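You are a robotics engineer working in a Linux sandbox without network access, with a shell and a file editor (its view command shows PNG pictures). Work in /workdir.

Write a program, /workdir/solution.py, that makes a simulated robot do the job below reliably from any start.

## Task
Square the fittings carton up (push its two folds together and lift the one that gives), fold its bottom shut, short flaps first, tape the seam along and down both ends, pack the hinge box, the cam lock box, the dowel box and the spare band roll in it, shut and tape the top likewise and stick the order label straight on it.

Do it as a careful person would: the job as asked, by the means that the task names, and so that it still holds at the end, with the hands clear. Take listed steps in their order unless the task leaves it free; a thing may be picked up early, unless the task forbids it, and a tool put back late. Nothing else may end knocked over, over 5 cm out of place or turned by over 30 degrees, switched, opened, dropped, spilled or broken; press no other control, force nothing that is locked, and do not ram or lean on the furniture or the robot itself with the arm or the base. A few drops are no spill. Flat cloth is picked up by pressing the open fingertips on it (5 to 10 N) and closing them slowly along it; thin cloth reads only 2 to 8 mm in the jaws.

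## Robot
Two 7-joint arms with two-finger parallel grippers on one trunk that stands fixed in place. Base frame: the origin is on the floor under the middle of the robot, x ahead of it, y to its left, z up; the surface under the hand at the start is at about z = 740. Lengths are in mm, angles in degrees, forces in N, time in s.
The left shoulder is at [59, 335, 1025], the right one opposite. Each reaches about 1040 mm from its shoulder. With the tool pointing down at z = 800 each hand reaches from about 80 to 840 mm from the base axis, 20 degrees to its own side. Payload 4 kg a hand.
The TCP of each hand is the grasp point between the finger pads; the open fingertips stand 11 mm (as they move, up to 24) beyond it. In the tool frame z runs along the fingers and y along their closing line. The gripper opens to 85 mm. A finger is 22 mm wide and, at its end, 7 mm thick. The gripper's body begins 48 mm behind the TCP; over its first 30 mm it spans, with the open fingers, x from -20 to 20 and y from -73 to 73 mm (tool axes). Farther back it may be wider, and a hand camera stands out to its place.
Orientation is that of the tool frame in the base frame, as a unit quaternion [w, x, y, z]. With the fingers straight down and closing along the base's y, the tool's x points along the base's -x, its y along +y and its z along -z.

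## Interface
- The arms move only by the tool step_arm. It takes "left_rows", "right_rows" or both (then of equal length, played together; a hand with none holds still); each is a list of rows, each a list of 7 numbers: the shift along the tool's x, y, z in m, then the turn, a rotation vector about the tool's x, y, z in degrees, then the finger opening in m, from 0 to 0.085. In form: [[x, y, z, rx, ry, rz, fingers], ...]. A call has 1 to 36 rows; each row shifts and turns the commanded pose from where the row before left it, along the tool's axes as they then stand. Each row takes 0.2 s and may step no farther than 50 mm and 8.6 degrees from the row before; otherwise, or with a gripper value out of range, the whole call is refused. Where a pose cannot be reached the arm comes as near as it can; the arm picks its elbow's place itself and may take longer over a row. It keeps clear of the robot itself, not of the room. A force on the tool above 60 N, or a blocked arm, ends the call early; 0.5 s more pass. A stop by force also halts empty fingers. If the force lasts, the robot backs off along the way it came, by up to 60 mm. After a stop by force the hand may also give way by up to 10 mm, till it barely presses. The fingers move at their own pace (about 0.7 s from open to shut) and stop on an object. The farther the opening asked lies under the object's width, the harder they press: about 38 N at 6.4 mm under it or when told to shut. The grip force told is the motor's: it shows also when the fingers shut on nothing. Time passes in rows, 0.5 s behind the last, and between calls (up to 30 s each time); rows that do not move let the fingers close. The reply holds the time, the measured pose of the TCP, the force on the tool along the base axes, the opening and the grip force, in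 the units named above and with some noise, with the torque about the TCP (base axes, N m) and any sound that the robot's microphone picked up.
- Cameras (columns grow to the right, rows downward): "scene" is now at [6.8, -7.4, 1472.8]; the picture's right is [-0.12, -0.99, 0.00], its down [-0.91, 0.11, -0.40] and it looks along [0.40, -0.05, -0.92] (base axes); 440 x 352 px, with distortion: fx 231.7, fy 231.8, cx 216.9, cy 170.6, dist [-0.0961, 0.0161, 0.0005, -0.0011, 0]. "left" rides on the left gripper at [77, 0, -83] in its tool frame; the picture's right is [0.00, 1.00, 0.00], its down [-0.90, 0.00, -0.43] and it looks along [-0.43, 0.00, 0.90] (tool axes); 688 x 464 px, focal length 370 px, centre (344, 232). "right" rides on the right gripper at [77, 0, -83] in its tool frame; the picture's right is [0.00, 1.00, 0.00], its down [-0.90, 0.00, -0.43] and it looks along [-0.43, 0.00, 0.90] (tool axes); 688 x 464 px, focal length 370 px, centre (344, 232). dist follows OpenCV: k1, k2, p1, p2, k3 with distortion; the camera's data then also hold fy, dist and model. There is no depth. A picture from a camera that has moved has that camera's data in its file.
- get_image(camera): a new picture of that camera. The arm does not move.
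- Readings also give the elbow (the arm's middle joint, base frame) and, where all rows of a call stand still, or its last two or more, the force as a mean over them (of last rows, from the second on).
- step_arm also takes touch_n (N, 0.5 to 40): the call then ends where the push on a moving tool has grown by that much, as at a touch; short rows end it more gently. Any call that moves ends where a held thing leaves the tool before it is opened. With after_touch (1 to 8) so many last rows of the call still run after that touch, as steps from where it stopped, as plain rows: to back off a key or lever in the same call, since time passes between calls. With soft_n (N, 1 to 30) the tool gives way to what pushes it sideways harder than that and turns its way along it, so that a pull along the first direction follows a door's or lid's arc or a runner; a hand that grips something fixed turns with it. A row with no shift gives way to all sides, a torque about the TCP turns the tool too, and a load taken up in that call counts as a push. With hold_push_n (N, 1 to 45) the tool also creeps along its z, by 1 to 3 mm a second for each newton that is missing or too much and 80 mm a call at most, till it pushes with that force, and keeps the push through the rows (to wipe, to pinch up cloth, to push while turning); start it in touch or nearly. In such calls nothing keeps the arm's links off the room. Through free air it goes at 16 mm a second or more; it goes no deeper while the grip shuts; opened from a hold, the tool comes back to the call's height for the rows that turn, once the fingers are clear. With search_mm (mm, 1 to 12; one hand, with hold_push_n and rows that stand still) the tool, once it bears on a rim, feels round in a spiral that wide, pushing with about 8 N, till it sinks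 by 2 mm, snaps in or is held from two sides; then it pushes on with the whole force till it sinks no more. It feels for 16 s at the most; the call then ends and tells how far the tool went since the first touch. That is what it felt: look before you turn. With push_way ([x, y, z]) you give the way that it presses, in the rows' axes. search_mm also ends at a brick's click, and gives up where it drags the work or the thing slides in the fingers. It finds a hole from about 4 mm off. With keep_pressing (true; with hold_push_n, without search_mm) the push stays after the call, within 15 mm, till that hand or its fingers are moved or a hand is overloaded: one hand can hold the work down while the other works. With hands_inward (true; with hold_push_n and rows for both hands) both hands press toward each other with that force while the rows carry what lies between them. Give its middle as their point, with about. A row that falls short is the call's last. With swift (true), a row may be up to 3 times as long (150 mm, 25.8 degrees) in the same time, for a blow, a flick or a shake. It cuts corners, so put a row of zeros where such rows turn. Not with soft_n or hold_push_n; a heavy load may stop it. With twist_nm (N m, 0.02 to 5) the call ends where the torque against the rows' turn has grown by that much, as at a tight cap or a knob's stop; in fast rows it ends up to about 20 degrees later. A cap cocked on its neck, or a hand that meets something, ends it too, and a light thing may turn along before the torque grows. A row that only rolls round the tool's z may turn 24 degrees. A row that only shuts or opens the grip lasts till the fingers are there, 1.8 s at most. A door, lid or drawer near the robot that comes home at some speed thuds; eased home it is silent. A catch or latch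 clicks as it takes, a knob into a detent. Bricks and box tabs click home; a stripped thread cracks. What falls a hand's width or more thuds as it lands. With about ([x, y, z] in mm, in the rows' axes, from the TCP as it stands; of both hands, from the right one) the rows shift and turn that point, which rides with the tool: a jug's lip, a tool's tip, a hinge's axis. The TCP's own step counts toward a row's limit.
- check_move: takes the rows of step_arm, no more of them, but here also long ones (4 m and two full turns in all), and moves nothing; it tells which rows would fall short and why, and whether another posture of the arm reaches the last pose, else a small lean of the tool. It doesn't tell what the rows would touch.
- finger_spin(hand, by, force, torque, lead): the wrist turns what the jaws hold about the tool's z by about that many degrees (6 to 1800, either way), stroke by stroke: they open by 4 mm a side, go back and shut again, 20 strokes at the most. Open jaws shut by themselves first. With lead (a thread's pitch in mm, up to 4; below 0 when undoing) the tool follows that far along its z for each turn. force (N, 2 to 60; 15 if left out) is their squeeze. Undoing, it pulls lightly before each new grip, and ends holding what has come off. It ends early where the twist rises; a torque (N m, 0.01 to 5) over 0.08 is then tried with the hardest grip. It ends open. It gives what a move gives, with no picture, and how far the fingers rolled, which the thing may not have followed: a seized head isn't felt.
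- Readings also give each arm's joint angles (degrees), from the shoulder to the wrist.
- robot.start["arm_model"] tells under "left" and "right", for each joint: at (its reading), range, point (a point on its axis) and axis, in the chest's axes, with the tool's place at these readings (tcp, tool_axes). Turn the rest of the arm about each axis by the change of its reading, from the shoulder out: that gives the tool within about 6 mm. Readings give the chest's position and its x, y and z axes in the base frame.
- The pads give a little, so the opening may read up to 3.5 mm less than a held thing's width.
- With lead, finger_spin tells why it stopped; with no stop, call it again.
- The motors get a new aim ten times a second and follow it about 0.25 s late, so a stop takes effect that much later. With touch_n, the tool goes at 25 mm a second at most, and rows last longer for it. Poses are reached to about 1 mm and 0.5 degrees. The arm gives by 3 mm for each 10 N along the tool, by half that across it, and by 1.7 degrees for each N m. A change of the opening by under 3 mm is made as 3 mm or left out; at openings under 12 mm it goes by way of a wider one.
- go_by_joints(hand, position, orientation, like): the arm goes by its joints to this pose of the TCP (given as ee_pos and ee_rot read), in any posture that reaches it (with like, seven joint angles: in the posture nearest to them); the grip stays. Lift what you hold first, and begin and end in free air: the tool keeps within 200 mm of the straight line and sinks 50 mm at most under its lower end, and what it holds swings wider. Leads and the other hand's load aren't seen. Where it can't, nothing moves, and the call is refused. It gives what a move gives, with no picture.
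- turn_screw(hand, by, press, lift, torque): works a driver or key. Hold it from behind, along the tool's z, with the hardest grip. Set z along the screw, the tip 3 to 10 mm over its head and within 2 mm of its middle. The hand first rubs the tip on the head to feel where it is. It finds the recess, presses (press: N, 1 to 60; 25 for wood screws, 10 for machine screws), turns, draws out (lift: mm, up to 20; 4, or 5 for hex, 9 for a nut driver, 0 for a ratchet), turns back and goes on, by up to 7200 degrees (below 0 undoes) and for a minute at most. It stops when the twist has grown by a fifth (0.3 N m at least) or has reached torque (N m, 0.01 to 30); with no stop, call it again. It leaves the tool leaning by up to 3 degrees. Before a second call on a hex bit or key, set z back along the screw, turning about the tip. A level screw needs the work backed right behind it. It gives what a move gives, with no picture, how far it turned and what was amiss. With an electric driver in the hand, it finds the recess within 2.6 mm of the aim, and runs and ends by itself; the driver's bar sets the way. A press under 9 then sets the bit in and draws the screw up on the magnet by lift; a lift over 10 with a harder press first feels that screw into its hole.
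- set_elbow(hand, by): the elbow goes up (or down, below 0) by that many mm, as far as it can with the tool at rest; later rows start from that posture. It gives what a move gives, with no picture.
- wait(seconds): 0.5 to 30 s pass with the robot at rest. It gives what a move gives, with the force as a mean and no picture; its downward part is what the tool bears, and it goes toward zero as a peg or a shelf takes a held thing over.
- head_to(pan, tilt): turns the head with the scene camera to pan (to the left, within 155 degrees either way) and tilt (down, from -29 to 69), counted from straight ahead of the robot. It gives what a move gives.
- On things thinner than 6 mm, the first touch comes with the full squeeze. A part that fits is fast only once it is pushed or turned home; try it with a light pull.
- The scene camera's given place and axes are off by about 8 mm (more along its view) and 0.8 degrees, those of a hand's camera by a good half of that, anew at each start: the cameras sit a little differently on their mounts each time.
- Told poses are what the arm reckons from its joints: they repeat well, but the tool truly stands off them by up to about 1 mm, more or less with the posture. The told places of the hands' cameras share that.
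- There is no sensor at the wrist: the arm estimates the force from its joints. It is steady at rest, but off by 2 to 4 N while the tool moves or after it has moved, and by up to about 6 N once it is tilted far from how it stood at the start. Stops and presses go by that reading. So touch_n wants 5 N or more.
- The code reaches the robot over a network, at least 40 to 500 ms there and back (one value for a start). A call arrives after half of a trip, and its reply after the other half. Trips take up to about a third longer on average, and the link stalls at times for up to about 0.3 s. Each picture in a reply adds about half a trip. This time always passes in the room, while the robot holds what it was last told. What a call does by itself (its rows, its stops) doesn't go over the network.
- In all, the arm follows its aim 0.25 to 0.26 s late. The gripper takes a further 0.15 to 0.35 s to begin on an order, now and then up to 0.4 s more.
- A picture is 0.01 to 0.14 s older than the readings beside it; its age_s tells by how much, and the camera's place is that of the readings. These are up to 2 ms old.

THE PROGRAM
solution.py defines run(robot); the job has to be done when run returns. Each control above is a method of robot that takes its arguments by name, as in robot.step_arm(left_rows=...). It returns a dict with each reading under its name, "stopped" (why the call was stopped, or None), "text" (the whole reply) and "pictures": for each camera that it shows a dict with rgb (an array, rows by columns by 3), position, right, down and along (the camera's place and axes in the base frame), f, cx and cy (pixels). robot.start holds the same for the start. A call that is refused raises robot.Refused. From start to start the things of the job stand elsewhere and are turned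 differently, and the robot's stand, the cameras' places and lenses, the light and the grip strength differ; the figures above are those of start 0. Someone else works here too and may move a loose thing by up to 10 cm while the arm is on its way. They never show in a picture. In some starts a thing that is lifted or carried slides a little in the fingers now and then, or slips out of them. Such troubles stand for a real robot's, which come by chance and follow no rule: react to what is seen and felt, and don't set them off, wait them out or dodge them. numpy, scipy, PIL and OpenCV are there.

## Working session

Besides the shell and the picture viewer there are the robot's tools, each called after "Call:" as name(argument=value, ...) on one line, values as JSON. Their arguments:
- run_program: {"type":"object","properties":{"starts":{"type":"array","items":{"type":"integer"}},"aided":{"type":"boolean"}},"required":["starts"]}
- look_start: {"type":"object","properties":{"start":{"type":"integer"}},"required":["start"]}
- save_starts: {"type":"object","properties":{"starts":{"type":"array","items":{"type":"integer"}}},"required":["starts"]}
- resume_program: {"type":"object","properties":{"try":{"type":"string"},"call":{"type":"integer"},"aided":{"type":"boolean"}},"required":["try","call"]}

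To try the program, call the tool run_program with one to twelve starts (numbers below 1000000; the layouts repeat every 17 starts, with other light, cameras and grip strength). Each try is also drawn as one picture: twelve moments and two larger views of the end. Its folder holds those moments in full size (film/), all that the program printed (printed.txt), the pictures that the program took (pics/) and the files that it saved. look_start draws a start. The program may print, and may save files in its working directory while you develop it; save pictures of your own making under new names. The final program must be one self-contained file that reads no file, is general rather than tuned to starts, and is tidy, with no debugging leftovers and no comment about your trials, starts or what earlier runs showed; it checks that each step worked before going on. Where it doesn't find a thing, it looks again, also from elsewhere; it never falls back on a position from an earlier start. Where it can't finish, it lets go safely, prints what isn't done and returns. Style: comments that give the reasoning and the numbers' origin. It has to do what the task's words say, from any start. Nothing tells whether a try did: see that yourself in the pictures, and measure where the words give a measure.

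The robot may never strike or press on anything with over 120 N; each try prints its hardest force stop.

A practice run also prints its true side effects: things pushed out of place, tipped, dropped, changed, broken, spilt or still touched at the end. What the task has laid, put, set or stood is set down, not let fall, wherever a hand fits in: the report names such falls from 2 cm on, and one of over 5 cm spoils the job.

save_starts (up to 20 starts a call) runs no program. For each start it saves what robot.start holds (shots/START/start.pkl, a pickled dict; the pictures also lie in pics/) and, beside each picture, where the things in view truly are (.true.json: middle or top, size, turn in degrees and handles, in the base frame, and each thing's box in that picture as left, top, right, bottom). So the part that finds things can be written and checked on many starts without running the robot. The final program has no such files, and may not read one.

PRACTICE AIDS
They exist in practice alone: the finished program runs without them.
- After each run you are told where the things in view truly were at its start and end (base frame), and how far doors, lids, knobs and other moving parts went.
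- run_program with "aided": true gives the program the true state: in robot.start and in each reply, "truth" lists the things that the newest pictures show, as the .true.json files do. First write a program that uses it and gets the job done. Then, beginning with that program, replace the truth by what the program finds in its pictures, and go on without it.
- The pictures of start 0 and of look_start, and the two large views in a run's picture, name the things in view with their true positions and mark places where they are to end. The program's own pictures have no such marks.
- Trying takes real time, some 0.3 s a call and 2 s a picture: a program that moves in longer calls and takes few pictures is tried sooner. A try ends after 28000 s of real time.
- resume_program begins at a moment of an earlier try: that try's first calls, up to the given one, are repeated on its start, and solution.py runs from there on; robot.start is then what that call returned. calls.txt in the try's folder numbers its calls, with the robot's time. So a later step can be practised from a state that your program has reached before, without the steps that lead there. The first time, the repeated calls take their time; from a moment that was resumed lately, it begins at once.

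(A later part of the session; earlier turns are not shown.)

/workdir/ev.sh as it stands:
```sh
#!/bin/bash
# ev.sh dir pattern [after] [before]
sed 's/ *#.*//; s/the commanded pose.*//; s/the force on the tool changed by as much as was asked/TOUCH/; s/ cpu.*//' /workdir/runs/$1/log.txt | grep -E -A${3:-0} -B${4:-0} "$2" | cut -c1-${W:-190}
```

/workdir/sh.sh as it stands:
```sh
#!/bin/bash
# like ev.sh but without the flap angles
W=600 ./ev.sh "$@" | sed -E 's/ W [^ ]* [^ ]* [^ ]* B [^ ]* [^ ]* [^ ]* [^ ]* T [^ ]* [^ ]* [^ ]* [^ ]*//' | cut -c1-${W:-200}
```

```bash
cd /workdir && cat src/dbg.py | head -160; for s in 4 11; do echo == $s; W=170 ./sh.sh 055_start$s "DROP|RECOVERED|fallen|lift|pick_gun|^!!|drag_gun"; done
```

```text
# ---------------------------------------------------------------- debug layer
import sys, time, traceback, pickle
LOG = open('log.txt', 'w')
def log(*a):
    print(*[np.round(x, 1) if isinstance(x, (np.ndarray, float)) else x for x in a], file=LOG, flush=True)
TRUTH = {}
def ts(b):
    t = b.now.get('truth', [])
    if isinstance(t, dict): t = t['things']
    t = {x['name'].replace('fittings carton ', '').replace('fittings ', ''): x for x in t}
    TRUTH.clear(); TRUTH.update(t); c = t.get('carton')
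    if not t: return ''
    o = '%d,%d,%d y%d t%d ' % (*c['centre'], c['yaw'], c['tilt']) if c else ''
    g = lambda n: '%d' % t[n]['now'] if n in t else '.'
    o += 'W ' + ' '.join(g(w + ' wall') for w in ('left', 'right', 'back'))
    for e in ('bottom', 'top'):
        o += ' ' + e[0].upper() + ' ' + ' '.join(g('%s %s flap' % (w, e)) for w in ('left', 'right', 'front', 'back'))
    return o
_call = Body.call
NCALL = [0]
F = lambda v: '[' + ' '.join('%.0f' % x for x in v) + ']'
def _where(depth=2):
    fr = sys._getframe(depth)
    while fr.f_code.co_name in ('move', 'shift', 'grip', 'fly', 'wait', '<lambda>', 'feel', 'approach', 'views_from', 'view', 'look', '<listcomp>', 'press', 'park'): fr = fr.f_back
    return '%s:%d' % (fr.f_code.co_name, fr.f_lineno)
def _dbg_call(self, name, **kw):
    try:
        r = _call(self, name, **kw)
    except Refusal as e:
        log('REFUSED', _where(), str(e)[:300]); raise
    except Slipped as e:
        NCALL[0] += 1; log(NCALL[0], _where(), 'SLIPPED', self.now['stopped']); raise
    NCALL[0] += 1
    t = ts(self)
    if name != 'get_image':
        hs = [h for h in HANDS if h + '_rows' in kw or kw.get('hand') == h]
        log(NCALL[0], _where(), 'J' * (name == 'go_by_joints'), *['%s%s e%s F%s g%.0f/%.0f' % (h[0], F(self.pose(h)[0]), F(self.lag(h)), F(self.force(h)), self.opening(h), self.now[h + '_grip_force']) for h in hs],
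            '|', t, *re.findall('heard:(.*)', r['text']), 'STOP ' + r['stopped'][:130] if r['stopped'] else '', '#', 't%d' % self.now['time_s'], *[F(self.joints(h)) for h in hs])
    return r
Body.call = _dbg_call
def _true_place(name):
    t = TRUTH.get({GUN: 'red tape gun'}.get(name, name))
    if not t: return None
    p = Place(*t['centre'], t['yaw'])
    if name == GUN: return Place(*p.at(-39, -18.4), p.yaw)
    if name == LABEL: return p.but(yaw=p.yaw + 90)
    if name == CARTON: return Place(*TRUTH['inside']['top'], p.yaw) if 'inside' in TRUTH else None
    return p
def _overlay(tag, views, solids):
    ims = []
    for v in views:
        im = np.ascontiguousarray(np.clip(v.rgb * 140, 0, 255).astype(np.uint8)[..., ::-1])
        im[v.hidden > 0] = im[v.hidden > 0] * .8
        for s in solids:
            if v.local(s)[:, 2].min() > 5:
                cv2.polylines(im, [cv2.convexHull(np.int32(v.project(s) * 8))], True, (0, 255, 0), 1, cv2.LINE_AA, 3)
        ims.append(cv2.resize(im, (im.shape[1] * 464 // im.shape[0], 464)))
    cv2.imwrite('o%03d_%s.jpg' % (NCALL[0], tag), np.hstack(ims), [cv2.IMWRITE_JPEG_QUALITY, 80])
_see, _match, SHARES = Eyes.see, Eyes.match, []
def _dbg_match(self, *a):
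    r = _match(self, *a); SHARES.append(r[0]); return r
def _dbg_see(self, name, views):
    SHARES.clear(); t0 = time.process_time(); last = self.place.get(name)
    ok = _see(self, name, views)
    p, t = self.place.get(name), _true_place(name)
    log('  see', name[:6], ok, '+'.join(v.name[0] for v in views), 'sh', F(100 * vec(*SHARES))[:40], *(['%s y%.1f' % (F(p.middle), p.yaw), 'form %d' % FORMS.index(self.model[name]) if name == CARTON else '', F(self.values[name]) if self.values[name] is not None and len(self.values[name]) else ''] if p else []),
        'moved %s %.0f' % (F((p.middle - last.middle)[:2]), wrap(p.yaw - last.yaw, 180)) if last else '',
        'err %s %.1f' % (F((p.middle - t.middle)[:2]), wrap(p.yaw - t.yaw, 180)) if p and t else '', 'cpu %.1f' % (time.process_time() - t0))
    if name == CARTON or not ok or len(views) < 3:
        _overlay(name[:3] + ('' if ok else '_NO'), views, self.solids(name) if p else [])
    return ok
Eyes.see, Eyes.match = _dbg_see, _dbg_match
_fit = fit
def fit(model, place, views, hidden, *a, **k):
    r = _fit(model, place, views, hidden, *a, **k)
    who = sys._getframe(1).f_code.co_name
    if who in ('<listcomp>', 'slide', 'find_label', 'calibrate'):
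        log('  fit', who, F(r[0].middle), r[0].yaw, r[1], r[2] * 100, r[3]); _overlay('fit', views, model.at(r[0], r[1]))
    return r
def _wrap(name):
    f = globals()[name]
    def g(*a, **k):
        r = f(*a, **k)
        log('  ->', name, *[(F(x.middle) + ' y%.0f' % x.yaw) if isinstance(x, Place) else x for x in (r if isinstance(r, tuple) else [r])]); return r
    globals()[name] = g
for _n in ('tape_seam', 'bare_seam', 'find_label', 'free_gun_spot', 'pick_gun_up', 'work_spots', 'squaring_place', 'gun_slide', 'label_spot'): _wrap(_n)
_print = print
def _stage_print(*a, **k):
    _print(*a, **k)
    if 'file' not in k: _print('!!', *a, file=LOG, flush=True)
print = _stage_print
_gs = gun_slide
def gun_slide(eyes, otherwise):
    hand = RIGHT; r = _gs(eyes, otherwise); eyes.body.call('get_image', camera=SCENE) if TRUTH else 0; t = TRUTH.get('red tape gun')
    if t and t.get('handles'):
        p, R = eyes.body.pose(hand); c, h = (vec(*t['centre']) - p) @ R, (vec(*t['handles'][0]) - p) @ R
        log('  true gun: dx %.1f' % (c[0] - 39), 'z at centre %.1f' % (c[2] - 8), 'turn %.1f' % -math.degrees((c[2] - h[2]) / 93))
    return r
def _flat(x):
    if isinstance(x, Place): return ('P', *x.middle.tolist(), float(x.yaw))
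    if isinstance(x, np.ndarray): return ('A', x.tolist())
    if isinstance(x, dict): return {k: _flat(v) for k, v in x.items()}
    if isinstance(x, (list, tuple)): return type(x)(_flat(v) for v in x)
    return x.item() if isinstance(x, np.generic) else x
def _unflat(x):
    if isinstance(x, tuple) and x and x[0] == 'P': return Place(*x[1:])
    if isinstance(x, tuple) and x and x[0] == 'A': return np.array(x[1])
    if isinstance(x, dict): return {k: _unflat(v) for k, v in x.items()}
    if isinstance(x, (list, tuple)): return type(x)(_unflat(v) for v in x)
    return x
_sfg = Eyes.see_fallen_gun
def _dbg_sfg(self, views, near):
    SHARES.clear(); t0 = time.process_time(); ok = _sfg(self, views, near); t = TRUTH.get('red tape gun')
    log('  fallen', ok, 'near', F(near), 'sh', F(100 * vec(*sorted(SHARES)[::-1][:5])), *([F(self.place[GUN].middle), 'y%.0f' % wrap(self.place[GUN].yaw), F(self.model[GUN].values)] if ok else []),
        'true %s y%d t%s' % (F(t['centre']), t['yaw'], t.get('tilt')) if t else '', 'cpu %.1f' % (time.process_time() - t0))
    _overlay('fal' + ('' if ok else '_NO'), views, self.solids(GUN) if ok else [])
    return ok
Eyes.see_fallen_gun = _dbg_sfg
_lg = lift_gun
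def lift_gun(body, eyes, hand, grasp):
    log('  lift', hand, grasp.quarter, grasp.pitch); _lg(body, eyes, hand, grasp)
def dump(job):
    e, b = job.eyes, job.body
    ids = {n: (FORMS.index(m) if n == CARTON else 0 if n == GUN else e.stances[n].index(m)) for n, m in e.model.items()}
    open('state%d.txt' % NCALL[0], 'w').write(repr(_flat(dict(job={k: v for k, v in vars(job).items() if k not in ('body', 'eyes', 'steps')}, ids=ids,
                     eyes={k: v for k, v in vars(e).items() if k not in ('body', 'stances', 'model', 'confirmed')},
                     aim=b.aim, carrying=b.carrying, width=b.width, wall=b.arm[RIGHT].wall, call=NCALL[0]))))
STATE = None
def restore(job):
    s, e, b = _unflat(STATE), job.eyes, job.body
    vars(job).update(s['job']); vars(e).update(s['eyes']); NCALL[0] = s['call']
    for n, k in s['ids'].items(): e.model[n] = FORMS[k] if n == CARTON else e.stances[n][k]
    b.grasp = USUAL
    b.width = s.get('width', {h: b.opening(h) for h in s['carrying']}); e.level = e.level * np.ones(3)
    e.stances[CARTON] = [e.model[CARTON]]; e.confirmed = dict(e.model)
    b.carrying, b.arm[RIGHT].wall = s['carrying'], s['wall']
    b.aim = {h: (*b.pose(h), s['aim'][h][2]) for h in HANDS}
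def run(robot):
    job = Job(robot)
    if STATE: restore(job)
    def logged(name, f):
        def g():
            log('==', job.stage(), name, 'call', NCALL[0]); dump(job); f()
        return g
    job.steps = [(n, logged(n, f)) for n, f in job.steps]
    try:
        job.run()
    except Exception:
        log(traceback.format_exc()); raise
    finally:
        log('table', job.eyes.front, job.eyes.right, job.eyes.left, job.eyes.leaflet, {k: np.round(v, 1).tolist() for k, v in job.eyes.error.items()})
== 4
  lift right 0 0
137 lift_gun:1412  r[671 -148 807] e[-0 0 0] F[-2 -1 -6] g22/21 | 612,63,864 y-15 t90
138 lift_gun:1413  r[647 -155 1062] e[1 0 -0] F[-0 0 -4] g22/21 | 612,63,864 y-15 t90
--
DROP 2
--
167 find_fallen_gun:1531  l[500 408 1081] e[0 -1 1] F[2 0 0] g85/0 | 605,64,864 y-16 t90
168 find_fallen_gun:1534  r[542 -164 1041] e[-1 -1 0] F[1 0 -2] g85/0 | 605,64,864 y-16 t90
170 find_fallen_gun:1534  r[543 -5 1041] e[0 0 0] F[1 0 -0] g85/0 | 605,64,864 y-16 t90
  fallen True near [614 -84 775] sh [63 55 36 36 29] [523 -70 740] y-29 [29 0 1] true [565 -73 769] y-29 t0
172 pick_gun_up:1564  l[500 409 1080] e[0 0 0] F[2 1 1] g85/0 | 605,64,864 y-16 t90
173 pick_gun_up:1566  r[496 -57 1027] e[-0 1 1] F[-0 -1 -0] g46/0 | 605,64,864 y-16 t90
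--
175 pick_gun_up:1567  r[495 -56 846] e[-1 2 -1] F[1 -1 -0] g46/0 | 605,64,864 y-16 t90
176 pick_gun_up:1567  r[496 -54 776] e[-1 2 -0] F[-0 -0 -0] g46/0 | 605,64,864 y-16 t90
177 pick_gun_up:1568  r[496 -54 777] e[-1 2 -0] F[-0 -0 0] g22/21 | 605,64,864 y-16 t90
  lift right 0 0
178 lift_gun:1412  r[495 -55 806] e[-1 2 -0] F[1 -1 -5] g22/21 | 605,64,864 y-16 t90
179 lift_gun:1413  r[495 -54 1077] e[-1 2 0] F[-1 -0 -5] g22/20 | 605,64,864 y-16 t90
  -> pick_gun_up True
--
RECOVERED
--
  lift right 0 0
202 lift_gun:1412  r[673 -149 808] e[-0 1 1] F[-1 1 -5] g22/21 | 605,64,864 y-16 t90
203 lift_gun:1413  r[648 -157 1062] e[-1 0 -0] F[-0 -0 -5] g22/20 | 605,64,864 y-16 t90
--
DROP 1
--
221 find_fallen_gun:1531  l[499 408 1079] e[-1 -1 -1] F[2 0 0] g85/0 | 600,65,864 y-16 t90
222 find_fallen_gun:1534  r[647 -226 1041] e[-0 0 0] F[-1 0 0] g85/0 | 600,65,864 y-16 t90
224 find_fallen_gun:1534  r[648 -69 1040] e[1 -0 -0] F[0 -0 -1] g85/0 | 600,65,864 y-16 t90
  fallen True near [718 -148 775] sh [63 40 38 32 27] [620 -156 740] y-9 [29 -0 -0] true [661 -145 769] y-9 t0
226 pick_gun_up:1564  l[500 409 1080] e[-0 0 0] F[2 1 1] g85/0 | 600,65,864 y-16 t90
227 pick_gun_up:1566  r[590 -152 1027] e[-0 -0 1] F[-0 1 1] g46/0 | 600,65,864 y-16 t90
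--
229 pick_gun_up:1567  r[591 -153 846] e[0 -1 -0] F[-1 0 -0] g46/0 | 600,65,864 y-16 t90
230 pick_gun_up:1567  r[591 -153 776] e[0 -1 -0] F[-0 -1 -2] g46/0 | 600,65,864 y-16 t90
231 pick_gun_up:1568  r[591 -153 776] e[0 -1 -0] F[-2 -0 -1] g22/21 | 600,65,864 y-16 t90
  lift right 0 0
232 lift_gun:1412  r[591 -153 806] e[0 -2 -1] F[1 -1 -4] g22/21 | 600,65,864 y-16 t90
233 lift_gun:1413  r[590 -152 1076] e[-1 0 -0] F[-1 0 -3] g22/20 | 600,65,864 y-16 t90
  -> pick_gun_up True
--
RECOVERED
--
  lift right 0 0
255 lift_gun:1412  r[671 -150 808] e[1 -1 1] F[1 -1 -6] g22/21 | 600,65,864 y-16 t90
256 lift_gun:1413  r[658 -152 1069] e[0 0 -0] F[0 -2 -6] g22/21 | 600,65,864 y-16 t90
--
DROP 4
--
275 find_fallen_gun:1531  r[500 -312 1081] e[-0 -1 1] F[0 -0 -2] g85/0 | 593,67,864 y-16 t90
276 find_fallen_gun:1534  l[768 213 1043] e[1 -0 2] F[3 2 1] g85/0 | 593,67,864 y-16 t90
278 find_fallen_gun:1534  l[767 371 1040] e[-0 0 -0] F[1 0 1] g85/0 | 593,67,864 y-16 t90
  fallen True near [838 292 775] sh [66 59 56 56 55] [831 214 740] y-101 [34 5 97] true [817 179 789] y-105 t90
280 pick_gun_up:1564  r[500 -311 1079] e[-0 0 -1] F[1 -0 -1] g85/0 | 593,67,864 y-16 t90
281 pick_gun_up:1566  l[806 262 1022] e[-0 -0 -1] F[-0 0 2] g46/0 | 593,67,864 y-16 t90
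282 pick_gun_up:1567  l[821 263 843] e[1 0 -0] F[1 -0 3] g46/0 | 593,67,864 y-16 t90
283 pick_gun_up:1567  l[835 246 783] e[0 -0 -0] F[1 1 2] g46/0 | 593,67,864 y-16 t90
284 pick_gun_up:1568  l[836 246 783] e[1 -0 0] F[1 1 1] g41/21 | 593,67,864 y-16 t90
285 pick_gun_up:1572  l[836 246 783] e[1 -0 0] F[1 1 1] g46/0 | 593,67,864 y-16 t90
286 pick_gun_up:1573  l[807 262 1022] e[1 -0 -0] F[2 1 2] g46/0 | 593,67,864 y-16 t90
  -> pick_gun_up False
287 drag_gun:1597  l[501 409 1081] e[1 -0 1] F[2 -0 2] g46/0 | 593,67,864 y-16 t90
288 drag_gun:1598  r[765 106 1094] e[2 -2 2] F[0 0 0] g0/18 | 593,67,864 y-16 t90
289 drag_gun:1599  r[805 124 930] e[0 -1 2] F[-1 0 -1] g0/17 | 593,67,864 y-16 t90
290 drag_gun:1599  r[805 125 890] e[0 -1 2] F[-0 -0 -0] g0/17 | 593,67,864 y-16 t90
291 drag_gun:1600  r[805 16 866] e[1 0 2] F[-1 -1 -2] g0/17 | 593,68,864 y-16 t90
292 drag_gun:1601  r[792 13 1109] e[0 0 2] F[-0 -1 -2] g0/16 | 593,68,864 y-16 t90
--
297 find_fallen_gun:1531  r[500 -311 1080] e[0 0 0] F[-1 0 0] g85/0 | 593,68,864 y-16 t90
298 find_fallen_gun:1534  l[784 205 1042] e[1 0 1] F[2 -0 -0] g85/0 | 593,68,864 y-16 t90
300 find_fallen_gun:1534  l[784 363 1041] e[1 0 1] F[2 0 2] g85/0 | 593,68,864 y-16 t90
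  fallen True near [854 284 775] sh [60 60 55 53 53] [838 218 740] y-111 [61 -16 268] true [827 180 789] y-111 t90
302 pick_gun_up:1564  r[500 -311 1080] e[0 0 -0] F[-0 0 0] g85/0 | 593,68,864 y-16 t90
303 pick_gun_up:1566  l[814 266 1036] e[0 -1 -0] F[2 0 2] g46/0 | 593,68,864 y-16 t90
304 pick_gun_up:1567  l[827 268 857] e[-1 1 -0] F[2 0 2] g46/0 | 593,68,864 y-16 t90
305 pick_gun_up:1567  l[844 249 799] e[-2 0 -0] F[1 0 2] g46/0 | 593,68,864 y-16 t90
306 pick_gun_up:1568  l[844 249 800] e[-2 0 0] F[2 0 3] g40/21 | 593,68,864 y-16 t90
307 pick_gun_up:1572  l[844 249 800] e[-2 0 0] F[1 -0 3] g46/0 | 593,68,864 y-16 t90
308 pick_gun_up:1573  l[813 266 1035] e[-1 -0 -1] F[2 -1 2] g46/0 | 593,68,864 y-16 t90
  -> pick_gun_up False
309 drag_gun:1597  l[500 409 1080] e[-0 0 0] F[3 -1 2] g46/0 | 593,68,864 y-16 t90
310 drag_gun:1598  r[759 112 1093] e[-2 0 1] F[-1 -2 -0] g0/16 | 593,68,864 y-16 t90
311 drag_gun:1599  r[802 131 928] e[-1 0 1] F[0 -0 0] g0/16 | 593,68,864 y-16 t90
312 drag_gun:1599  r[802 131 888] e[-1 0 1] F[-0 -1 -0] g0/16 | 593,68,864 y-16 t90
313 drag_gun:1600  r[803 21 865] e[1 1 1] F[-0 -0 -0] g0/15 | 590,65,864 y-17 t90
314 drag_gun:1601  r[789 19 1107] e[-0 2 2] F[-0 -2 -1] g0/16 | 590,65,864 y-17 t90
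--
319 find_fallen_gun:1531  r[501 -311 1081] e[1 -0 1] F[0 -0 -0] g85/0 | 590,65,864 y-17 t90
320 find_fallen_gun:1534  l[782 204 1040] e[-1 -1 -0] F[2 -0 0] g85/0 | 590,65,864 y-17 t90
322 find_fallen_gun:1534  l[784 365 1040] e[0 2 -0] F[2 2 2] g85/0 | 590,65,864 y-17 t90
  fallen True near [854 284 775] sh [55 53 52 51 50] [844 219 740] y-103 [40 8 97] true [829 183 789] y-109 t90
324 pick_gun_up:1564  r[501 -311 1080] e[1 -0 -0] F[-0 0 -0] g85/0 | 590,65,864 y-17 t90
325 pick_gun_up:1566  l[807 262 1024] e[1 -1 -0] F[4 -1 1] g46/0 | 590,65,864 y-17 t90
326 pick_gun_up:1567  l[835 266 851] e[0 1 -1] F[2 -0 1] g46/0 | 590,65,864 y-17 t90
327 pick_gun_up:1567  l[849 251 790] e[0 2 -1] F[2 -0 1] g46/0 | 590,65,864 y-17 t90
< truncated lines 253-390 >
...64 y-17 t90
523 drag_gun:1599  r[829 128 931] e[-0 -0 2] F[-1 -0 -1] g0/18 | 590,65,864 y-17 t90
524 drag_gun:1599  r[829 128 886] e[-1 0 2] F[0 0 0] g0/17 | 590,65,864 y-17 t90
525 drag_gun:1600  r[774 33 863] e[-0 0 2] F[1 0 1] g0/17 | 590,65,864 y-17 t90
526 drag_gun:1601  r[773 32 1111] e[-1 -1 1] F[-2 -0 0] g0/17 | 590,65,864 y-17 t90
--
532 find_fallen_gun:1531  r[500 -311 1081] e[-0 0 1] F[0 -1 0] g85/0 | 590,65,864 y-17 t90
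--
534 find_fallen_gun:1534  l[815 205 1042] e[-0 -0 1] F[3 1 0] g85/0 | 590,65,864 y-17 t90
536 find_fallen_gun:1534  l[816 364 1041] e[1 1 0] F[2 0 2] g85/0 | 590,65,864 y-17 t90
  fallen True near [886 284 775] sh [58 58 48 48 47] [873 225 740] y-114 [61 -16 268] true [860 188 789] y-115 t90
538 pick_gun_up:1564  r[500 -311 1080] e[0 0 -0] F[-0 0 0] g85/0 | 590,65,864 y-17 t90
539 pick_gun_up:1566  l[835 266 1031] e[-0 -0 -0] F[2 1 2] g46/0 | 590,65,864 y-17 t90
540 pick_gun_up:1567  l[864 265 859] e[1 -1 1] F[2 0 1] g46/0 | 590,65,864 y-17 t90
541 pick_gun_up:1567  l[884 253 800] e[1 -1 1] F[1 0 2] g46/0 | 590,65,864 y-17 t90
542 pick_gun_up:1568  l[883 253 800] e[1 -1 1] F[2 0 2] g40/21 | 590,65,864 y-17 t90
543 pick_gun_up:1572  l[883 253 800] e[1 -1 1] F[1 0 2] g46/0 | 590,65,864 y-17 t90
544 pick_gun_up:1573  l[836 265 1033] e[1 -1 1] F[2 1 2] g46/0 | 590,65,864 y-17 t90
  -> pick_gun_up False
545 drag_gun:1597  l[500 408 1080] e[0 -1 -0] F[3 1 0] g46/0 | 590,65,864 y-17 t90
--
547 drag_gun:1598  r[771 110 1084] e[1 -1 1] F[-1 0 -2] g0/17 | 590,65,864 y-17 t90
548 drag_gun:1599  r[816 132 1030] e[-18 -7 98] F[-2 -0 -1] g0/17 | 590,65,864 y-17 t90
549 drag_gun:1599  r[816 130 985] e[-17 -9 98] F[-0 -1 1] g0/17 | 590,65,864 y-17 t90
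!! Trying to tape the bottom: the right hand did not get where it was sent.
--
563 find_fallen_gun:1531  r[500 -312 1079] e[-0 -2 -1] F[-1 -1 -1] g85/0 | 590,65,864 y-17 t90
564 find_fallen_gun:1534  l[823 205 1040] e[-1 0 -0] F[2 1 1] g85/0 | 590,65,864 y-17 t90
566 find_fallen_gun:1534  l[824 363 1041] e[1 0 0] F[2 1 1] g85/0 | 590,65,864 y-17 t90
  fallen True near [894 284 775] sh [58 50 48 47 45] [876 224 740] y-116 [60 -16 268] true [861 187 789] y-117 t90
568 pick_gun_up:1564  r[500 -310 1080] e[0 0 0] F[0 1 -1] g85/0 | 590,65,864 y-17 t90
569 pick_gun_up:1566  l[821 264 1023] e[0 -0 -0] F[2 1 2] g46/0 | 590,65,864 y-17 t90
570 pick_gun_up:1567  l[866 265 852] e[-1 -1 -1] F[2 1 2] g46/0 | 590,65,864 y-17 t90
571 pick_gun_up:1567  l[885 250 799] e[-1 -2 0] F[0 2 1] g46/0 | 590,65,864 y-17 t90
572 pick_gun_up:1568  l[885 250 798] e[-1 -2 -1] F[1 1 1] g41/21 | 590,65,864 y-17 t90
573 pick_gun_up:1572  l[885 250 798] e[-1 -2 -1] F[1 2 1] g46/0 | 590,65,864 y-17 t90
574 pick_gun_up:1573  l[819 263 1023] e[-2 -1 -0] F[2 0 2] g46/0 | 590,65,864 y-17 t90
  -> pick_gun_up False
575 drag_gun:1597  l[499 409 1080] e[-1 -0 0] F[2 0 0] g46/0 | 590,65,864 y-17 t90
576 drag_gun:1598  r[773 110 1081] e[2 -2 -1] F[-0 -1 -1] g0/13 | 590,65,864 y-17 t90
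577 drag_gun:1599  r[819 132 1025] e[-15 -7 93] F[-1 -1 -0] g0/13 | 590,65,864 y-17 t90
578 drag_gun:1599  r[819 132 981] e[-15 -6 94] F[-2 -2 0] g0/13 | 590,65,864 y-17 t90
!! Trying to tape the bottom: the right hand did not get where it was sent.
--
596 find_fallen_gun:1531  r[500 -311 1081] e[-0 0 1] F[-0 0 0] g85/0 | 590,65,864 y-17 t90
597 find_fallen_gun:1534  l[823 205 1041] e[-0 -0 0] F[3 -1 1] g85/0 | 590,65,864 y-17 t90
599 find_fallen_gun:1534  l[823 364 1040] e[-1 1 -0] F[3 0 1] g85/0 | 590,65,864 y-17 t90
  fallen True near [894 284 775] sh [62 60 57 53 48] [878 224 740] y-117 [60 -17 269] true [862 187 789] y-117 t90
601 pick_gun_up:1564  r[500 -310 1080] e[-0 1 -0] F[-1 1 1] g85/0 | 590,65,864 y-17 t90
602 pick_gun_up:1566  l[822 264 1021] e[-0 -1 -1] F[2 -0 1] g46/0 | 590,65,864 y-17 t90
603 pick_gun_up:1567  l[869 268 852] e[1 2 1] F[2 1 2] g46/0 | 590,65,864 y-17 t90
604 pick_gun_up:1567  l[890 252 798] e[2 1 0] F[1 -1 1] g46/0 | 590,65,864 y-17 t90
605 pick_gun_up:1568  l[889 253 798] e[1 1 1] F[2 -0 1] g40/20 | 590,65,864 y-17 t90
606 pick_gun_up:1572  l[889 253 798] e[1 1 1] F[2 -0 1] g46/0 | 590,65,864 y-17 t90
607 pick_gun_up:1573  l[824 265 1022] e[2 0 -0] F[2 1 2] g46/0 | 590,65,864 y-17 t90
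  -> pick_gun_up False
608 drag_gun:1597  l[502 410 1079] e[2 1 -1] F[3 0 1] g46/0 | 590,65,864 y-17 t90
609 drag_gun:1598  r[772 112 1082] e[1 0 -1] F[1 -1 -1] g0/17 | 590,65,864 y-17 t90
610 drag_gun:1599  r[817 131 1029] e[-18 -7 97] F[-1 0 -1] g0/17 | 590,65,864 y-17 t90
611 drag_gun:1599  r[817 132 984] e[-18 -7 98] F[-1 -1 -1] g0/17 | 590,65,864 y-17 t90
!! Trying to tape the bottom: the right hand did not get where it was sent.
--
!! Not done: tape the bottom; turn it over; stand it upright; pack it and fold the short top flaps; fold the long top flaps; tape the top; stick the label on.
== 11
  lift right 0 0
144 lift_gun:1412  r[608 -193 808] e[0 0 0] F[0 0 -4] g22/33 | 584,65,864 y-20 t90
145 lift_gun:1413  r[608 -193 1077] e[1 -0 -0] F[-0 -1 -6] g22/33 | 584,65,864 y-20 t90
--
DROP 2
--
162 find_fallen_gun:1531  l[501 385 1080] e[1 0 -0] F[0 -2 -2] g85/0 | 579,68,864 y-20 t90
163 find_fallen_gun:1534  r[326 -160 1042] e[-1 -1 1] F[0 -4 -0] g85/0 | 579,68,864 y-20 t90
--
166 find_fallen_gun:1534  r[327 -1 1041] e[0 0 0] F[-1 -1 -1] g85/0 | 579,68,864 y-20 t90
  fallen True near [398 -80 775] sh [81 80 51 43 36] [492 -45 740] y11 [22 -5 177] true [532 -55 767] y11 t175
168 pick_gun_up:1564  l[499 385 1081] e[-1 0 1] F[0 -3 -1] g85/0 | 579,68,864 y-20 t90
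169 pick_gun_up:1566  r[456 -50 1015] e[-0 -0 -1] F[-1 -2 -1] g46/0 | 579,68,864 y-20 t90
170 pick_gun_up:1567  r[457 -47 837] e[0 2 0] F[1 -1 1] g46/0 | 579,68,864 y-20 t90
171 pick_gun_up:1567  r[461 -50 767] e[-0 1 0] F[1 -1 0] g46/0 | 579,68,864 y-20 t90
172 pick_gun_up:1568  r[461 -50 768] e[-0 1 1] F[1 -2 2] g22/33 | 579,68,864 y-20 t90
  lift right 2 0
173 lift_gun:1412  r[461 -49 798] e[-0 2 1] F[1 -2 -6] g22/33 | 579,68,864 y-20 t90
174 lift_gun:1413  r[461 -49 1067] e[-0 2 0] F[1 0 -6] g22/32 | 580,68,864 y-19 t90
  -> pick_gun_up True
--
195 find_fallen_gun:1531  l[500 385 1080] e[-0 -0 -0] F[-0 -4 0] g85/0 | 580,68,864 y-19 t90
196 find_fallen_gun:1534  r[591 -190 1042] e[-0 0 1] F[-0 -4 0] g85/0 | 580,68,864 y-19 t90
198 find_fallen_gun:1534  r[591 -33 1041] e[-0 -0 1] F[1 -2 -1] g85/0 | 580,68,864 y-19 t90
  fallen True near [662 -112 775] sh [63 44 31 28 26] [569 -129 740] y-2 [28 -0 -0] true [607 -112 769] y-2 t0
200 pick_gun_up:1564  l[501 385 1080] e[1 -0 -0] F[1 -4 0] g85/0 | 580,68,864 y-19 t90
201 pick_gun_up:1566  r[538 -128 1026] e[0 -0 0] F[-0 0 0] g46/0 | 580,68,864 y-19 t90
202 pick_gun_up:1567  r[539 -130 851] e[1 -2 1] F[-1 2 1] g46/0 | 580,68,864 y-19 t90
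203 pick_gun_up:1567  r[540 -131 776] e[2 -3 0] F[1 1 2] g46/0 | 580,68,864 y-19 t90
204 pick_gun_up:1568  r[540 -131 776] e[2 -3 1] F[1 2 2] g22/32 | 580,68,864 y-19 t90
  lift right 0 0
205 lift_gun:1412  r[539 -131 806] e[1 -3 0] F[1 2 -6] g22/33 | 580,68,864 y-19 t90
206 lift_gun:1413  r[539 -130 1076] e[1 -2 1] F[-1 1 -5] g22/32 | 580,68,864 y-19 t90
  -> pick_gun_up True
--
RECOVERED
--
  lift right 0 0
228 lift_gun:1412  r[605 -194 807] e[-1 0 0] F[0 -0 -5] g22/33 | 580,67,864 y-19 t90
229 lift_gun:1413  r[604 -194 1077] e[-1 -0 -0] F[-1 2 -3] g22/32 | 580,67,864 y-19 t90
--
DROP 4
--
246 find_fallen_gun:1531  l[500 385 1079] e[-0 -0 -1] F[0 -2 -3] g85/0 | 574,70,864 y-19 t90
247 find_fallen_gun:1534  r[760 -40 1039] e[1 -1 -2] F[-0 -2 1] g85/0 | 574,70,864 y-19 t90
249 find_fallen_gun:1534  r[671 34 996] e[-0 -1 0] F[0 -4 -0] g85/0 | 574,70,864 y-19 t90
  fallen True near [830 40 775] sh [61 43 33 31 19] [816 8 740] y-114 [27 -5 184] true [785 -18 767] y-115 t176
251 pick_gun_up:1564  r[502 -336 1080] e[2 -1 -0] F[-1 -2 1] g85/0 | 574,70,864 y-19 t90
--
253 pick_gun_up:1566  l[769 62 1001] e[-1 -0 1] F[0 -2 -2] g46/0 | 574,70,864 y-19 t90
254 pick_gun_up:1567  l[811 47 827] e[-1 -1 -1] F[0 -2 -1] g46/0 | 574,70,864 y-19 t90
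255 pick_gun_up:1567  l[826 35 770] e[-1 -2 -1] F[-1 -3 -2] g46/0 | 574,70,864 y-19 t90
256 pick_gun_up:1568  l[826 36 777] e[-1 -0 6] F[-0 -2 5] g23/33 | 574,70,864 y-19 t90
  lift left 2 0
257 lift_gun:1412  l[827 36 800] e[0 -1 -1] F[-1 -2 -4] g22/33 | 574,70,864 y-19 t90
258 lift_gun:1413  l[741 67 1027] e[0 0 -2] F[1 -4 -5] g22/33 | 574,70,864 y-19 t90
  -> pick_gun_up True
--
RECOVERED
--
  lift right 0 0
289 lift_gun:1412  r[603 -193 807] e[-0 -1 -0] F[-1 0 -5] g22/33 | 574,69,864 y-19 t90
290 lift_gun:1413  r[604 -192 1077] e[1 0 -0] F[0 0 -5] g22/33 | 574,69,864 y-19 t90
--
DROP 4
--
308 find_fallen_gun:1531  l[499 384 1080] e[-1 -1 0] F[1 -2 -2] g85/0 | 570,71,864 y-19 t90
309 find_fallen_gun:1534  r[688 -71 1040] e[1 -0 -0] F[-1 -2 1] g85/0 | 570,71,864 y-19 t90
311 find_fallen_gun:1534  r[654 54 1023] e[-1 1 1] F[-1 -5 -0] g85/0 | 570,71,864 y-19 t90
  fallen True near [758 8 775] sh [51 27 27 22 20] [788 86 740] y-81 [26 -4 180] 
  -> pick_gun_up False
313 drag_gun:1597  l[501 385 1080] e[1 -0 0] F[1 -2 -2] g85/0 | 570,71,864 y-19 t90
314 drag_gun:1598  r[764 1 1061] e[1 -1 0] F[-3 -1 -2] g0/26 | 570,71,864 y-19 t90
315 drag_gun:1599  r[762 3 886] e[-1 1 0] F[-1 -2 -1] g0/26 | 570,71,864 y-19 t90
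316 drag_gun:1599  r[762 3 836] e[-2 1 -0] F[1 -2 -0] g0/26 | 570,71,864 y-19 t90
317 drag_gun:1600  r[765 -106 824] e[2 2 11] F[0 -3 14] g0/23 | 570,71,864 y-19 t90
318 drag_gun:1601  r[762 -106 1060] e[-2 1 -1] F[0 -2 1] g0/26 | 570,71,864 y-19 t90
--
323 find_fallen_gun:1531  l[500 384 1080] e[-0 -1 -0] F[-0 -1 -2] g85/0 | 570,71,864 y-19 t90
324 find_fallen_gun:1534  r[712 -71 1041] e[1 0 0] F[1 -2 -1] g85/0 | 570,71,864 y-19 t90
326 find_fallen_gun:1534  r[661 38 1014] e[-0 0 1] F[-0 -2 -0] g85/0 | 570,71,864 y-19 t90
  fallen True near [782 8 775] sh [68 56 39 32 31] [799 -14 740] y-81 [26 -4 184] 
328 pick_gun_up:1564  l[500 385 1080] e[-0 0 0] F[-1 -1 -2] g85/0 | 570,71,864 y-19 t90
329 pick_gun_up:1566  r[751 -6 1006] e[-0 -0 -0] F[-1 -2 -0] g46/0 | 570,71,864 y-19 t90
330 pick_gun_up:1567  r[775 6 833] e[-2 -0 0] F[-1 -1 1] g46/0 | 570,71,864 y-19 t90
331 pick_gun_up:1567  r[793 14 792] e[0 0 0] F[1 -0 1] g46/0 | 570,71,864 y-19 t90 STOP stopped in row 14 (right hand): TOUCH; 
332 pick_gun_up:1573  r[753 -6 1006] e[2 -0 -0] F[-0 -2 0] g46/0 | 570,71,864 y-19 t90
  -> pick_gun_up False
333 drag_gun:1597  l[501 386 1080] e[1 1 0] F[-0 -1 -2] g85/0 | 570,71,864 y-19 t90
334 drag_gun:1598  r[753 -99 1047] e[2 0 -1] F[-1 -2 -2] g0/25 | 570,71,864 y-19 t90
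335 drag_gun:1599  r[776 -86 876] e[1 -0 1] F[-1 -2 -0] g0/26 | 570,71,864 y-19 t90
336 drag_gun:1599  r[776 -86 836] e[1 -0 1] F[-2 -2 0] g0/26 | 570,71,864 y-19 t90
337 drag_gun:1600  r[779 -146 824] e[4 -0 12] F[-1 -4 11] g0/25 | 570,71,864 y-19 t90
338 drag_gun:1601  r[774 -146 1062] e[-0 -0 1] F[-1 -3 -3] g0/25 | 570,71,864 y-19 t90
--
343 find_fallen_gun:1531  l[500 385 1080] e[-0 -0 0] F[2 -2 -2] g85/0 | 570,71,864 y-19 t90
344 find_fallen_gun:1534  r[735 -104 1040] e[0 -1 -0] F[-0 -2 2] g85/0 | 570,71,864 y-19 t90
346 find_fallen_gun:1534  r[700 25 1022] e[-0 1 -1] F[-1 -4 -0] g85/0 | 570,71,864 y-19 t90
  fallen True near [806 -24 775] sh [69 39 38 37 36] [817 -59 740] y-81 [39 6 181] 
348 pick_gun_up:1564  l[500 386 1080] e[0 1 0] F[0 -3 -1] g85/0 | 570,71,864 y-19 t90
349 pick_gun_up:1566  r[754 -60 1016] e[-1 -1 0] F[-2 -1 1] g46/0 | 570,71,864 y-19 t90
350 pick_gun_up:1567  r[798 -47 845] e[0 0 0] F[-0 -3 2] g46/0 | 570,71,864 y-19 t90
351 pick_gun_up:1567  r[811 -32 789] e[0 -0 1] F[-2 -2 0] g46/0 | 570,71,864 y-19 t90
352 pick_gun_up:1568  r[811 -32 792] e[0 -1 4] F[-2 -3 4] g25/33 | 570,71,864 y-19 t90
  lift right 2 10
353 lift_gun:1412  r[810 -31 818] e[-0 0 -1] F[-1 -2 -3] g22/32 | 570,71,864 y-19 t90
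354 lift_gun:1413  r[724 -58 1044] e[-1 -0 -0] F[-1 0 -5] g22/33 | 570,71,864 y-19 t90
  -> pick_gun_up True
--
377 find_fallen_gun:1531  l[500 384 1080] e[-0 -1 -0] F[-1 -3 -1] g85/0 | 570,71,864 y-19 t90
378 find_fallen_gun:1534  r[623 -215 1042] e[-0 -0 1] F[-1 -4 -2] g85/0 | 570,71,864 y-19 t90
380 find_fallen_gun:1534  r[623 -57 1041] e[-0 -0 0] F[2 -3 0] g85/0 | 570,71,864 y-19 t90
  fallen True near [694 -136 775] sh [62 58 41 35 32] [598 -163 740] y2 [29 -0 -1] true [636 -143 769] y1 t0
382 pick_gun_up:1564  l[500 385 1080] e[-0 -0 -0] F[0 -2 -2] g85/0 | 570,71,864 y-19 t90
383 pick_gun_up:1566  r[568 -163 1026] e[0 0 -1] F[-0 -0 0] g46/0 | 570,71,864 y-19 t90
384 pick_gun_up:1567  r[569 -164 845] e[1 -1 -1] F[0 -1 -0] g46/0 | 570,71,864 y-19 t90
385 pick_gun_up:1567  r[569 -164 775] e[1 -1 -1] F[-1 0 -0] g46/0 | 570,71,864 y-19 t90
386 pick_gun_up:1568  r[569 -164 776] e[1 -1 -0] F[-1 1 -0] g22/32 | 570,71,864 y-19 t90
  lift right 0 0
387 lift_gun:1412  r[569 -165 805] e[1 -1 -1] F[-1 -2 -5] g22/33 | 570,71,864 y-19 t90
388 lift_gun:1413  r[570 -165 1075] e[2 -1 -1] F[2 -1 -6] g22/32 | 570,71,864 y-19 t90
  -> pick_gun_up True
--
RECOVERED
--
  lift right 0 0
409 lift_gun:1412  r[607 -195 807] e[-1 -1 -0] F[0 0 -6] g22/33 | 570,70,864 y-19 t90
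410 lift_gun:1413  r[608 -194 1077] e[0 -0 0] F[-0 0 -4] g22/33 | 570,70,864 y-19 t90
--
DROP 3
--
434 find_fallen_gun:1531  l[500 385 1081] e[0 0 1] F[-0 -2 -2] g85/0 | 566,73,864 y-19 t90
--
436 find_fallen_gun:1534  r[743 -9 998] e[-15 -16 -3] F[-1 0 -1] g85/0 | 566,73,864 y-19 t90
--
!! Trying to tape the bottom: the right hand did not get where it was sent.
--
460 find_fallen_gun:1531  l[500 384 1080] e[-0 -0 0] F[-0 -3 -0] g85/0 | 566,73,864 y-19 t90
--
464 find_fallen_gun:1534  r[745 -13 1000] e[-12 -20 -1] F[1 -1 -0] g85/0 | 566,73,864 y-19 t90
--
!! Trying to tape the bottom: the right hand did not get where it was sent.
--
487 find_fallen_gun:1531  l[499 384 1079] e[-1 -0 -1] F[1 -3 -2] g85/0 | 566,73,864 y-19 t90
--
491 find_fallen_gun:1534  r[743 -9 998] e[-15 -16 -3] F[1 -2 1] g85/0 | 566,73,864 y-19 t90
--
!! Trying to tape the bottom: the right hand did not get where it was sent.
--
519 find_fallen_gun:1531  l[500 384 1081] e[-0 -1 1] F[-0 -2 -2] g85/0 | 566,73,864 y-19 t90
--
521 find_fallen_gun:1534  r[744 -9 998] e[-14 -15 -4] F[-1 -1 1] g85/0 | 566,73,864 y-19 t90
523 find_fallen_gun:1534  r[718 114 1033] e[-0 0 1] F[0 -4 -2] g85/0 | 566,73,864 y-19 t90
  fallen False near [862 88 775] sh [44 42 38 34 27] true [899 123 793] y-85 t128
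--
!! Trying to tape the bottom: the tape gun is not in sight.
--
551 find_fallen_gun:1531  l[500 384 1080] e[-0 -1 0] F[-0 -2 -0] g85/0 | 566,73,864 y-19 t90
--
553 find_fallen_gun:1534  r[743 -9 999] e[-15 -16 -3] F[2 -1 -0] g85/0 | 566,73,864 y-19 t90
--
!! Trying to tape the bottom: the right hand did not get where it was sent.
--
578 find_fallen_gun:1531  l[500 386 1081] e[-0 1 1] F[0 -1 -2] g85/0 | 566,73,864 y-19 t90
--
580 find_fallen_gun:1534  r[743 -9 998] e[-15 -16 -3] F[0 -2 0] g85/0 | 566,73,864 y-19 t90
--
!! Trying to tape the bottom: the right hand did not get where it was sent.
--
!! Not done: tape the bottom; turn it over; stand it upright; pack it and fold the short top flaps; fold the long top flaps; tape the top; stick the label on.
```

```bash
cd /workdir && ls runs/055_start4/*fal* | head -5; ls runs/055_start11/*fal*NO*; cat m.py; for s in 9 7; do echo == $s; W=130 ./sh.sh 055_start$s "^DROP|RECOVERED|  fallen|  lift|-> pick_gun|^!!|SLIPPED" | grep -v '^--' | head -50; done
```

```text
runs/055_start4/o171_fal.jpg
runs/055_start4/o225_fal.jpg
runs/055_start4/o279_fal.jpg
runs/055_start4/o301_fal.jpg
runs/055_start4/o323_fal.jpg
runs/055_start11/o524_fal_NO.jpg
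#!/usr/bin/env python3
# montage: m.py out cols scale [r] files...
import sys
from PIL import Image, ImageDraw
out,cols,sc=sys.argv[1],int(sys.argv[2]),float(sys.argv[3])
fs=sys.argv[4:]; r=False
if fs[0]=='r': r=True; fs=fs[1:]
ims=[Image.open(f).convert('RGB') for f in fs]
if r: ims=[i.rotate(180) if 'scene' not in f else i for i,f in zip(ims,fs)]
w=int(max(i.width for i in ims)*sc); h=int(max(i.height for i in ims)*sc)
W=Image.new('RGB',(w*min(cols,len(ims)),h*((len(ims)+cols-1)//cols)))
for k,(i,f) in enumerate(zip(ims,fs)):
    s=min(w/i.width,h/i.height)
    j=i.resize((int(i.width*s),int(i.height*s)),Image.LANCZOS)
    ImageDraw.Draw(j).text((3,3),f.split('/')[-1][:-4] if cols<9 else '',fill=(255,255,0))
    W.paste(j,(w*(k%cols),h*(k//cols)))
W.save('/workdir/v/'+out+'.png')
== 9
  lift right 0 0
DROP 1
  fallen True near [646 -148 775] sh [56 46 37 37 29] [557 -186 740] y6 [29 1 8] true [594 -166 769] y6 t0
  lift right 0 0
  -> pick_gun_up True
RECOVERED
  lift right 0 0
DROP 4
  fallen True near [822 476 775] sh [64 63 58 57 55] [823 434 740] y-94 [52 -22 269] true [821 394 789] y-93 t90
  -> pick_gun_up False
  fallen True near [838 484 775] sh [63 54 51 51 49] [837 439 740] y-99 [51 -20 270] true [830 401 789] y-98 t90
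  -> pick_gun_up False
  fallen True near [870 476 775] sh [61 55 49 45 45] [855 427 740] y-117 [59 -18 269] true [839 391 789] y-118 t90
  -> pick_gun_up False
  fallen True near [758 412 775] sh [57 41 35 35 34] [775 472 740] y-136 [31 -1 -1] true [761 435 769] y-136 t0
  -> pick_gun_up False
  fallen True near [766 348 775] sh [65 39 35 32 30] [774 415 740] y-133 [30 -0 -1] true [761 376 769] y-133 t0
  lift left 0 10
  -> pick_gun_up True
  fallen True near [654 -68 775] sh [50 34 33 33 29] [566 -99 740] y0 [29 -1 -3] true [604 -81 769] y0 t0
  lift right 0 0
349 lift_gun:1413 SLIPPED stopped in row 5 (right hand): the held thing left the tool; 
!! Trying to tape the bottom: the tape gun slipped out of the fingers.
  fallen True near [630 -92 775] sh [58 39 38 34 32] [546 -119 740] y-1 [28 1 12] true [586 -104 769] y-1 t0
  lift right 0 0
  -> pick_gun_up True
  lift right 0 0
DROP 2
  fallen True near [678 12 775] sh [55 47 41 39 34] [654 105 740] y-63 [38 -7 174] true [632 37 767] y-12 t176
  -> pick_gun_up False
  fallen True near [670 12 775] sh [56 47 33 30 29] [659 106 740] y-67 [40 -7 176] true [632 37 767] y-12 t176
  -> pick_gun_up False
  fallen True near [678 12 775] sh [54 39 33 32 30] [653 105 740] y-62 [39 -7 174] true [632 37 767] y-12 t176
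  -> pick_gun_up False
  fallen True near [678 12 775] sh [56 45 35 32 30] [652 105 740] y-62 [39 -7 174] true [632 37 767] y-12 t176
  -> pick_gun_up False
  fallen True near [678 12 775] sh [74 56 44 34 29] [596 65 740] y-11 [33 -11 185] true [632 37 767] y-12 t176
  -> pick_gun_up False
  fallen True near [678 12 775] sh [69 56 38 33 31] [595 65 740] y-11 [33 -11 186] true [632 37 767] y-12 t176
  -> pick_gun_up False
!! Trying to tape the bottom: the tape gun is not back in its place.
  fallen True near [678 12 775] sh [58 56 45 34 34] [597 64 740] y-11 [35 -9 156] true [632 37 767] y-12 t176
  -> pick_gun_up False
  fallen True near [678 12 775] sh [61 55 52 42 36] [597 64 740] y-11 [35 -9 159] true [632 37 767] y-12 t176
  -> pick_gun_up False
  fallen True near [678 12 775] sh [59 55 40 39 37] [597 65 740] y-11 [36 -9 158] true [632 37 767] y-12 t176
  -> pick_gun_up False
  fallen True near [678 12 775] sh [61 55 46 42 40] [597 65 740] y-11 [35 -9 157] true [632 37 767] y-12 t176
  -> pick_gun_up False
  fallen True near [678 12 775] sh [59 55 53 42 42] [597 64 740] y-11 [35 -9 156] true [632 37 767] y-12 t176
== 7
  lift right 0 0
DROP 3
  fallen True near [766 148 775] sh [64 40 37 37 36] [765 165 740] y-95 [53 -22 271] true [762 125 789] y-94 t90
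  -> pick_gun_up False
  fallen False near [774 140 775] sh [38 37 36 36 36] true [770 117 789] y-105 t90
  fallen False near [782 180 775] sh [44 43 42 39 38] 
  fallen False near [782 196 775] sh [43 42 38 36 36] 
  fallen True near [782 220 775] sh [51 47 36 34 34] [778 155 740] y-105 [58 -17 270] 
  -> pick_gun_up False
  fallen False near [782 140 775] sh [49 39 38 34 34] true [773 116 789] y-110 t90
  fallen True near [798 172 775] sh [53 52 46 40 40] [781 134 740] y-110 [58 -16 142] 
  -> pick_gun_up False
  fallen False near [782 148 775] sh [44 41 40 35 34] true [772 119 789] y-108 t90
  fallen False near [790 180 775] sh [46 45 41 40 35] 
  fallen True near [790 196 775] sh [51 50 48 44 41] [784 161 740] y-107 [58 -18 269] 
  -> pick_gun_up False
  fallen False near [790 140 775] sh [45 39 35 34 34] true [775 118 789] y-112 t90
  fallen True near [798 180 775] sh [52 46 40 37 36] [783 135 740] y-111 [58 -17 144] 
  -> pick_gun_up False
  fallen False near [790 148 775] sh [46 44 42 38 36] true [779 126 789] y-112 t90
  fallen True near [798 188 775] sh [53 52 46 42 39] [790 154 740] y-112 [58 -19 142] true [779 126 789] y-112 t90
  -> pick_gun_up False
!! Trying to tape the bottom: the tape gun is not back in its place.
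  fallen True near [790 156 775] sh [56 55 44 43 39] [793 166 740] y-112 [63 -14 268] true [779 127 789] y-112 t90
  -> pick_gun_up False
  fallen True near [806 156 775] sh [59 53 50 46 44] [803 171 740] y-117 [54 -21 271] true [784 134 789] y-115 t90
  -> pick_gun_up False
  fallen True near [814 172 775] sh [56 55 51 46 45] [812 182 740] y-119 [55 -20 272] true [792 146 789] y-117 t90
  -> pick_gun_up False
  fallen True near [822 180 775] sh [60 55 45 44 42] [821 193 740] y-120 [54 -21 271] true [800 157 789] y-118 t90
  -> pick_gun_up False
  fallen True near [830 196 775] sh [59 52 52 51 51] [828 204 740] y-121 [53 -22 271] true [806 169 789] y-119 t90
  -> pick_gun_up False
  fallen True near [838 204 775] sh [59 58 55 54 52] [836 215 740] y-122 [53 -22 270] true [814 180 789] y-120 t90
  -> pick_gun_up False
!! Trying to tape the bottom: the tape gun is not back in its place.
  fallen True near [870 300 775] sh [55 55 54 52 52] [842 226 740] y-122 [59 -17 269] true [822 190 789] y-122 t90
  -> pick_gun_up False
  fallen True near [878 300 775] sh [57 57 52 50 45] [850 238 740] y-122 [59 -16 269] true [829 202 789] y-122 t90
  -> pick_gun_up False
  fallen True near [886 300 775] sh [54 53 51 51 50] [857 245 740] y-124 [60 -17 268] true [836 210 789] y-124 t90
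  -> pick_gun_up False
  fallen True near [926 260 775] sh [58 55 47 46 44] [881 222 740] y-146 [63 -21 260] true [850 196 789] y-145 t90
  -> pick_gun_up False
  fallen True near [918 252 775] sh [55 54 48 47 46] [888 220 740] y-148 [56 -23 244] true [851 195 789] y-147 t90
  -> pick_gun_up False
  fallen True near [918 252 775] sh [54 54 49 49 46] [887 220 740] y-148 [57 -23 244] true [851 195 789] y-147 t90
  -> pick_gun_up False
!! Trying to tape the bottom: the tape gun is not back in its place.
  fallen True near [926 252 775] sh [52 49 48 43 43] [885 220 740] y-149 [54 -21 244] true [851 196 789] y-147 t90
```

```bash
cd /workdir && ./m.py a 1 0.8 runs/055_start4/o279_fal.jpg runs/055_start4/o301_fal.jpg $(ls runs/055_start9/*fal* | sed -n 2p) $(ls runs/055_start9/*fal* | sed -n 13p)
```

```text
(no output)
```

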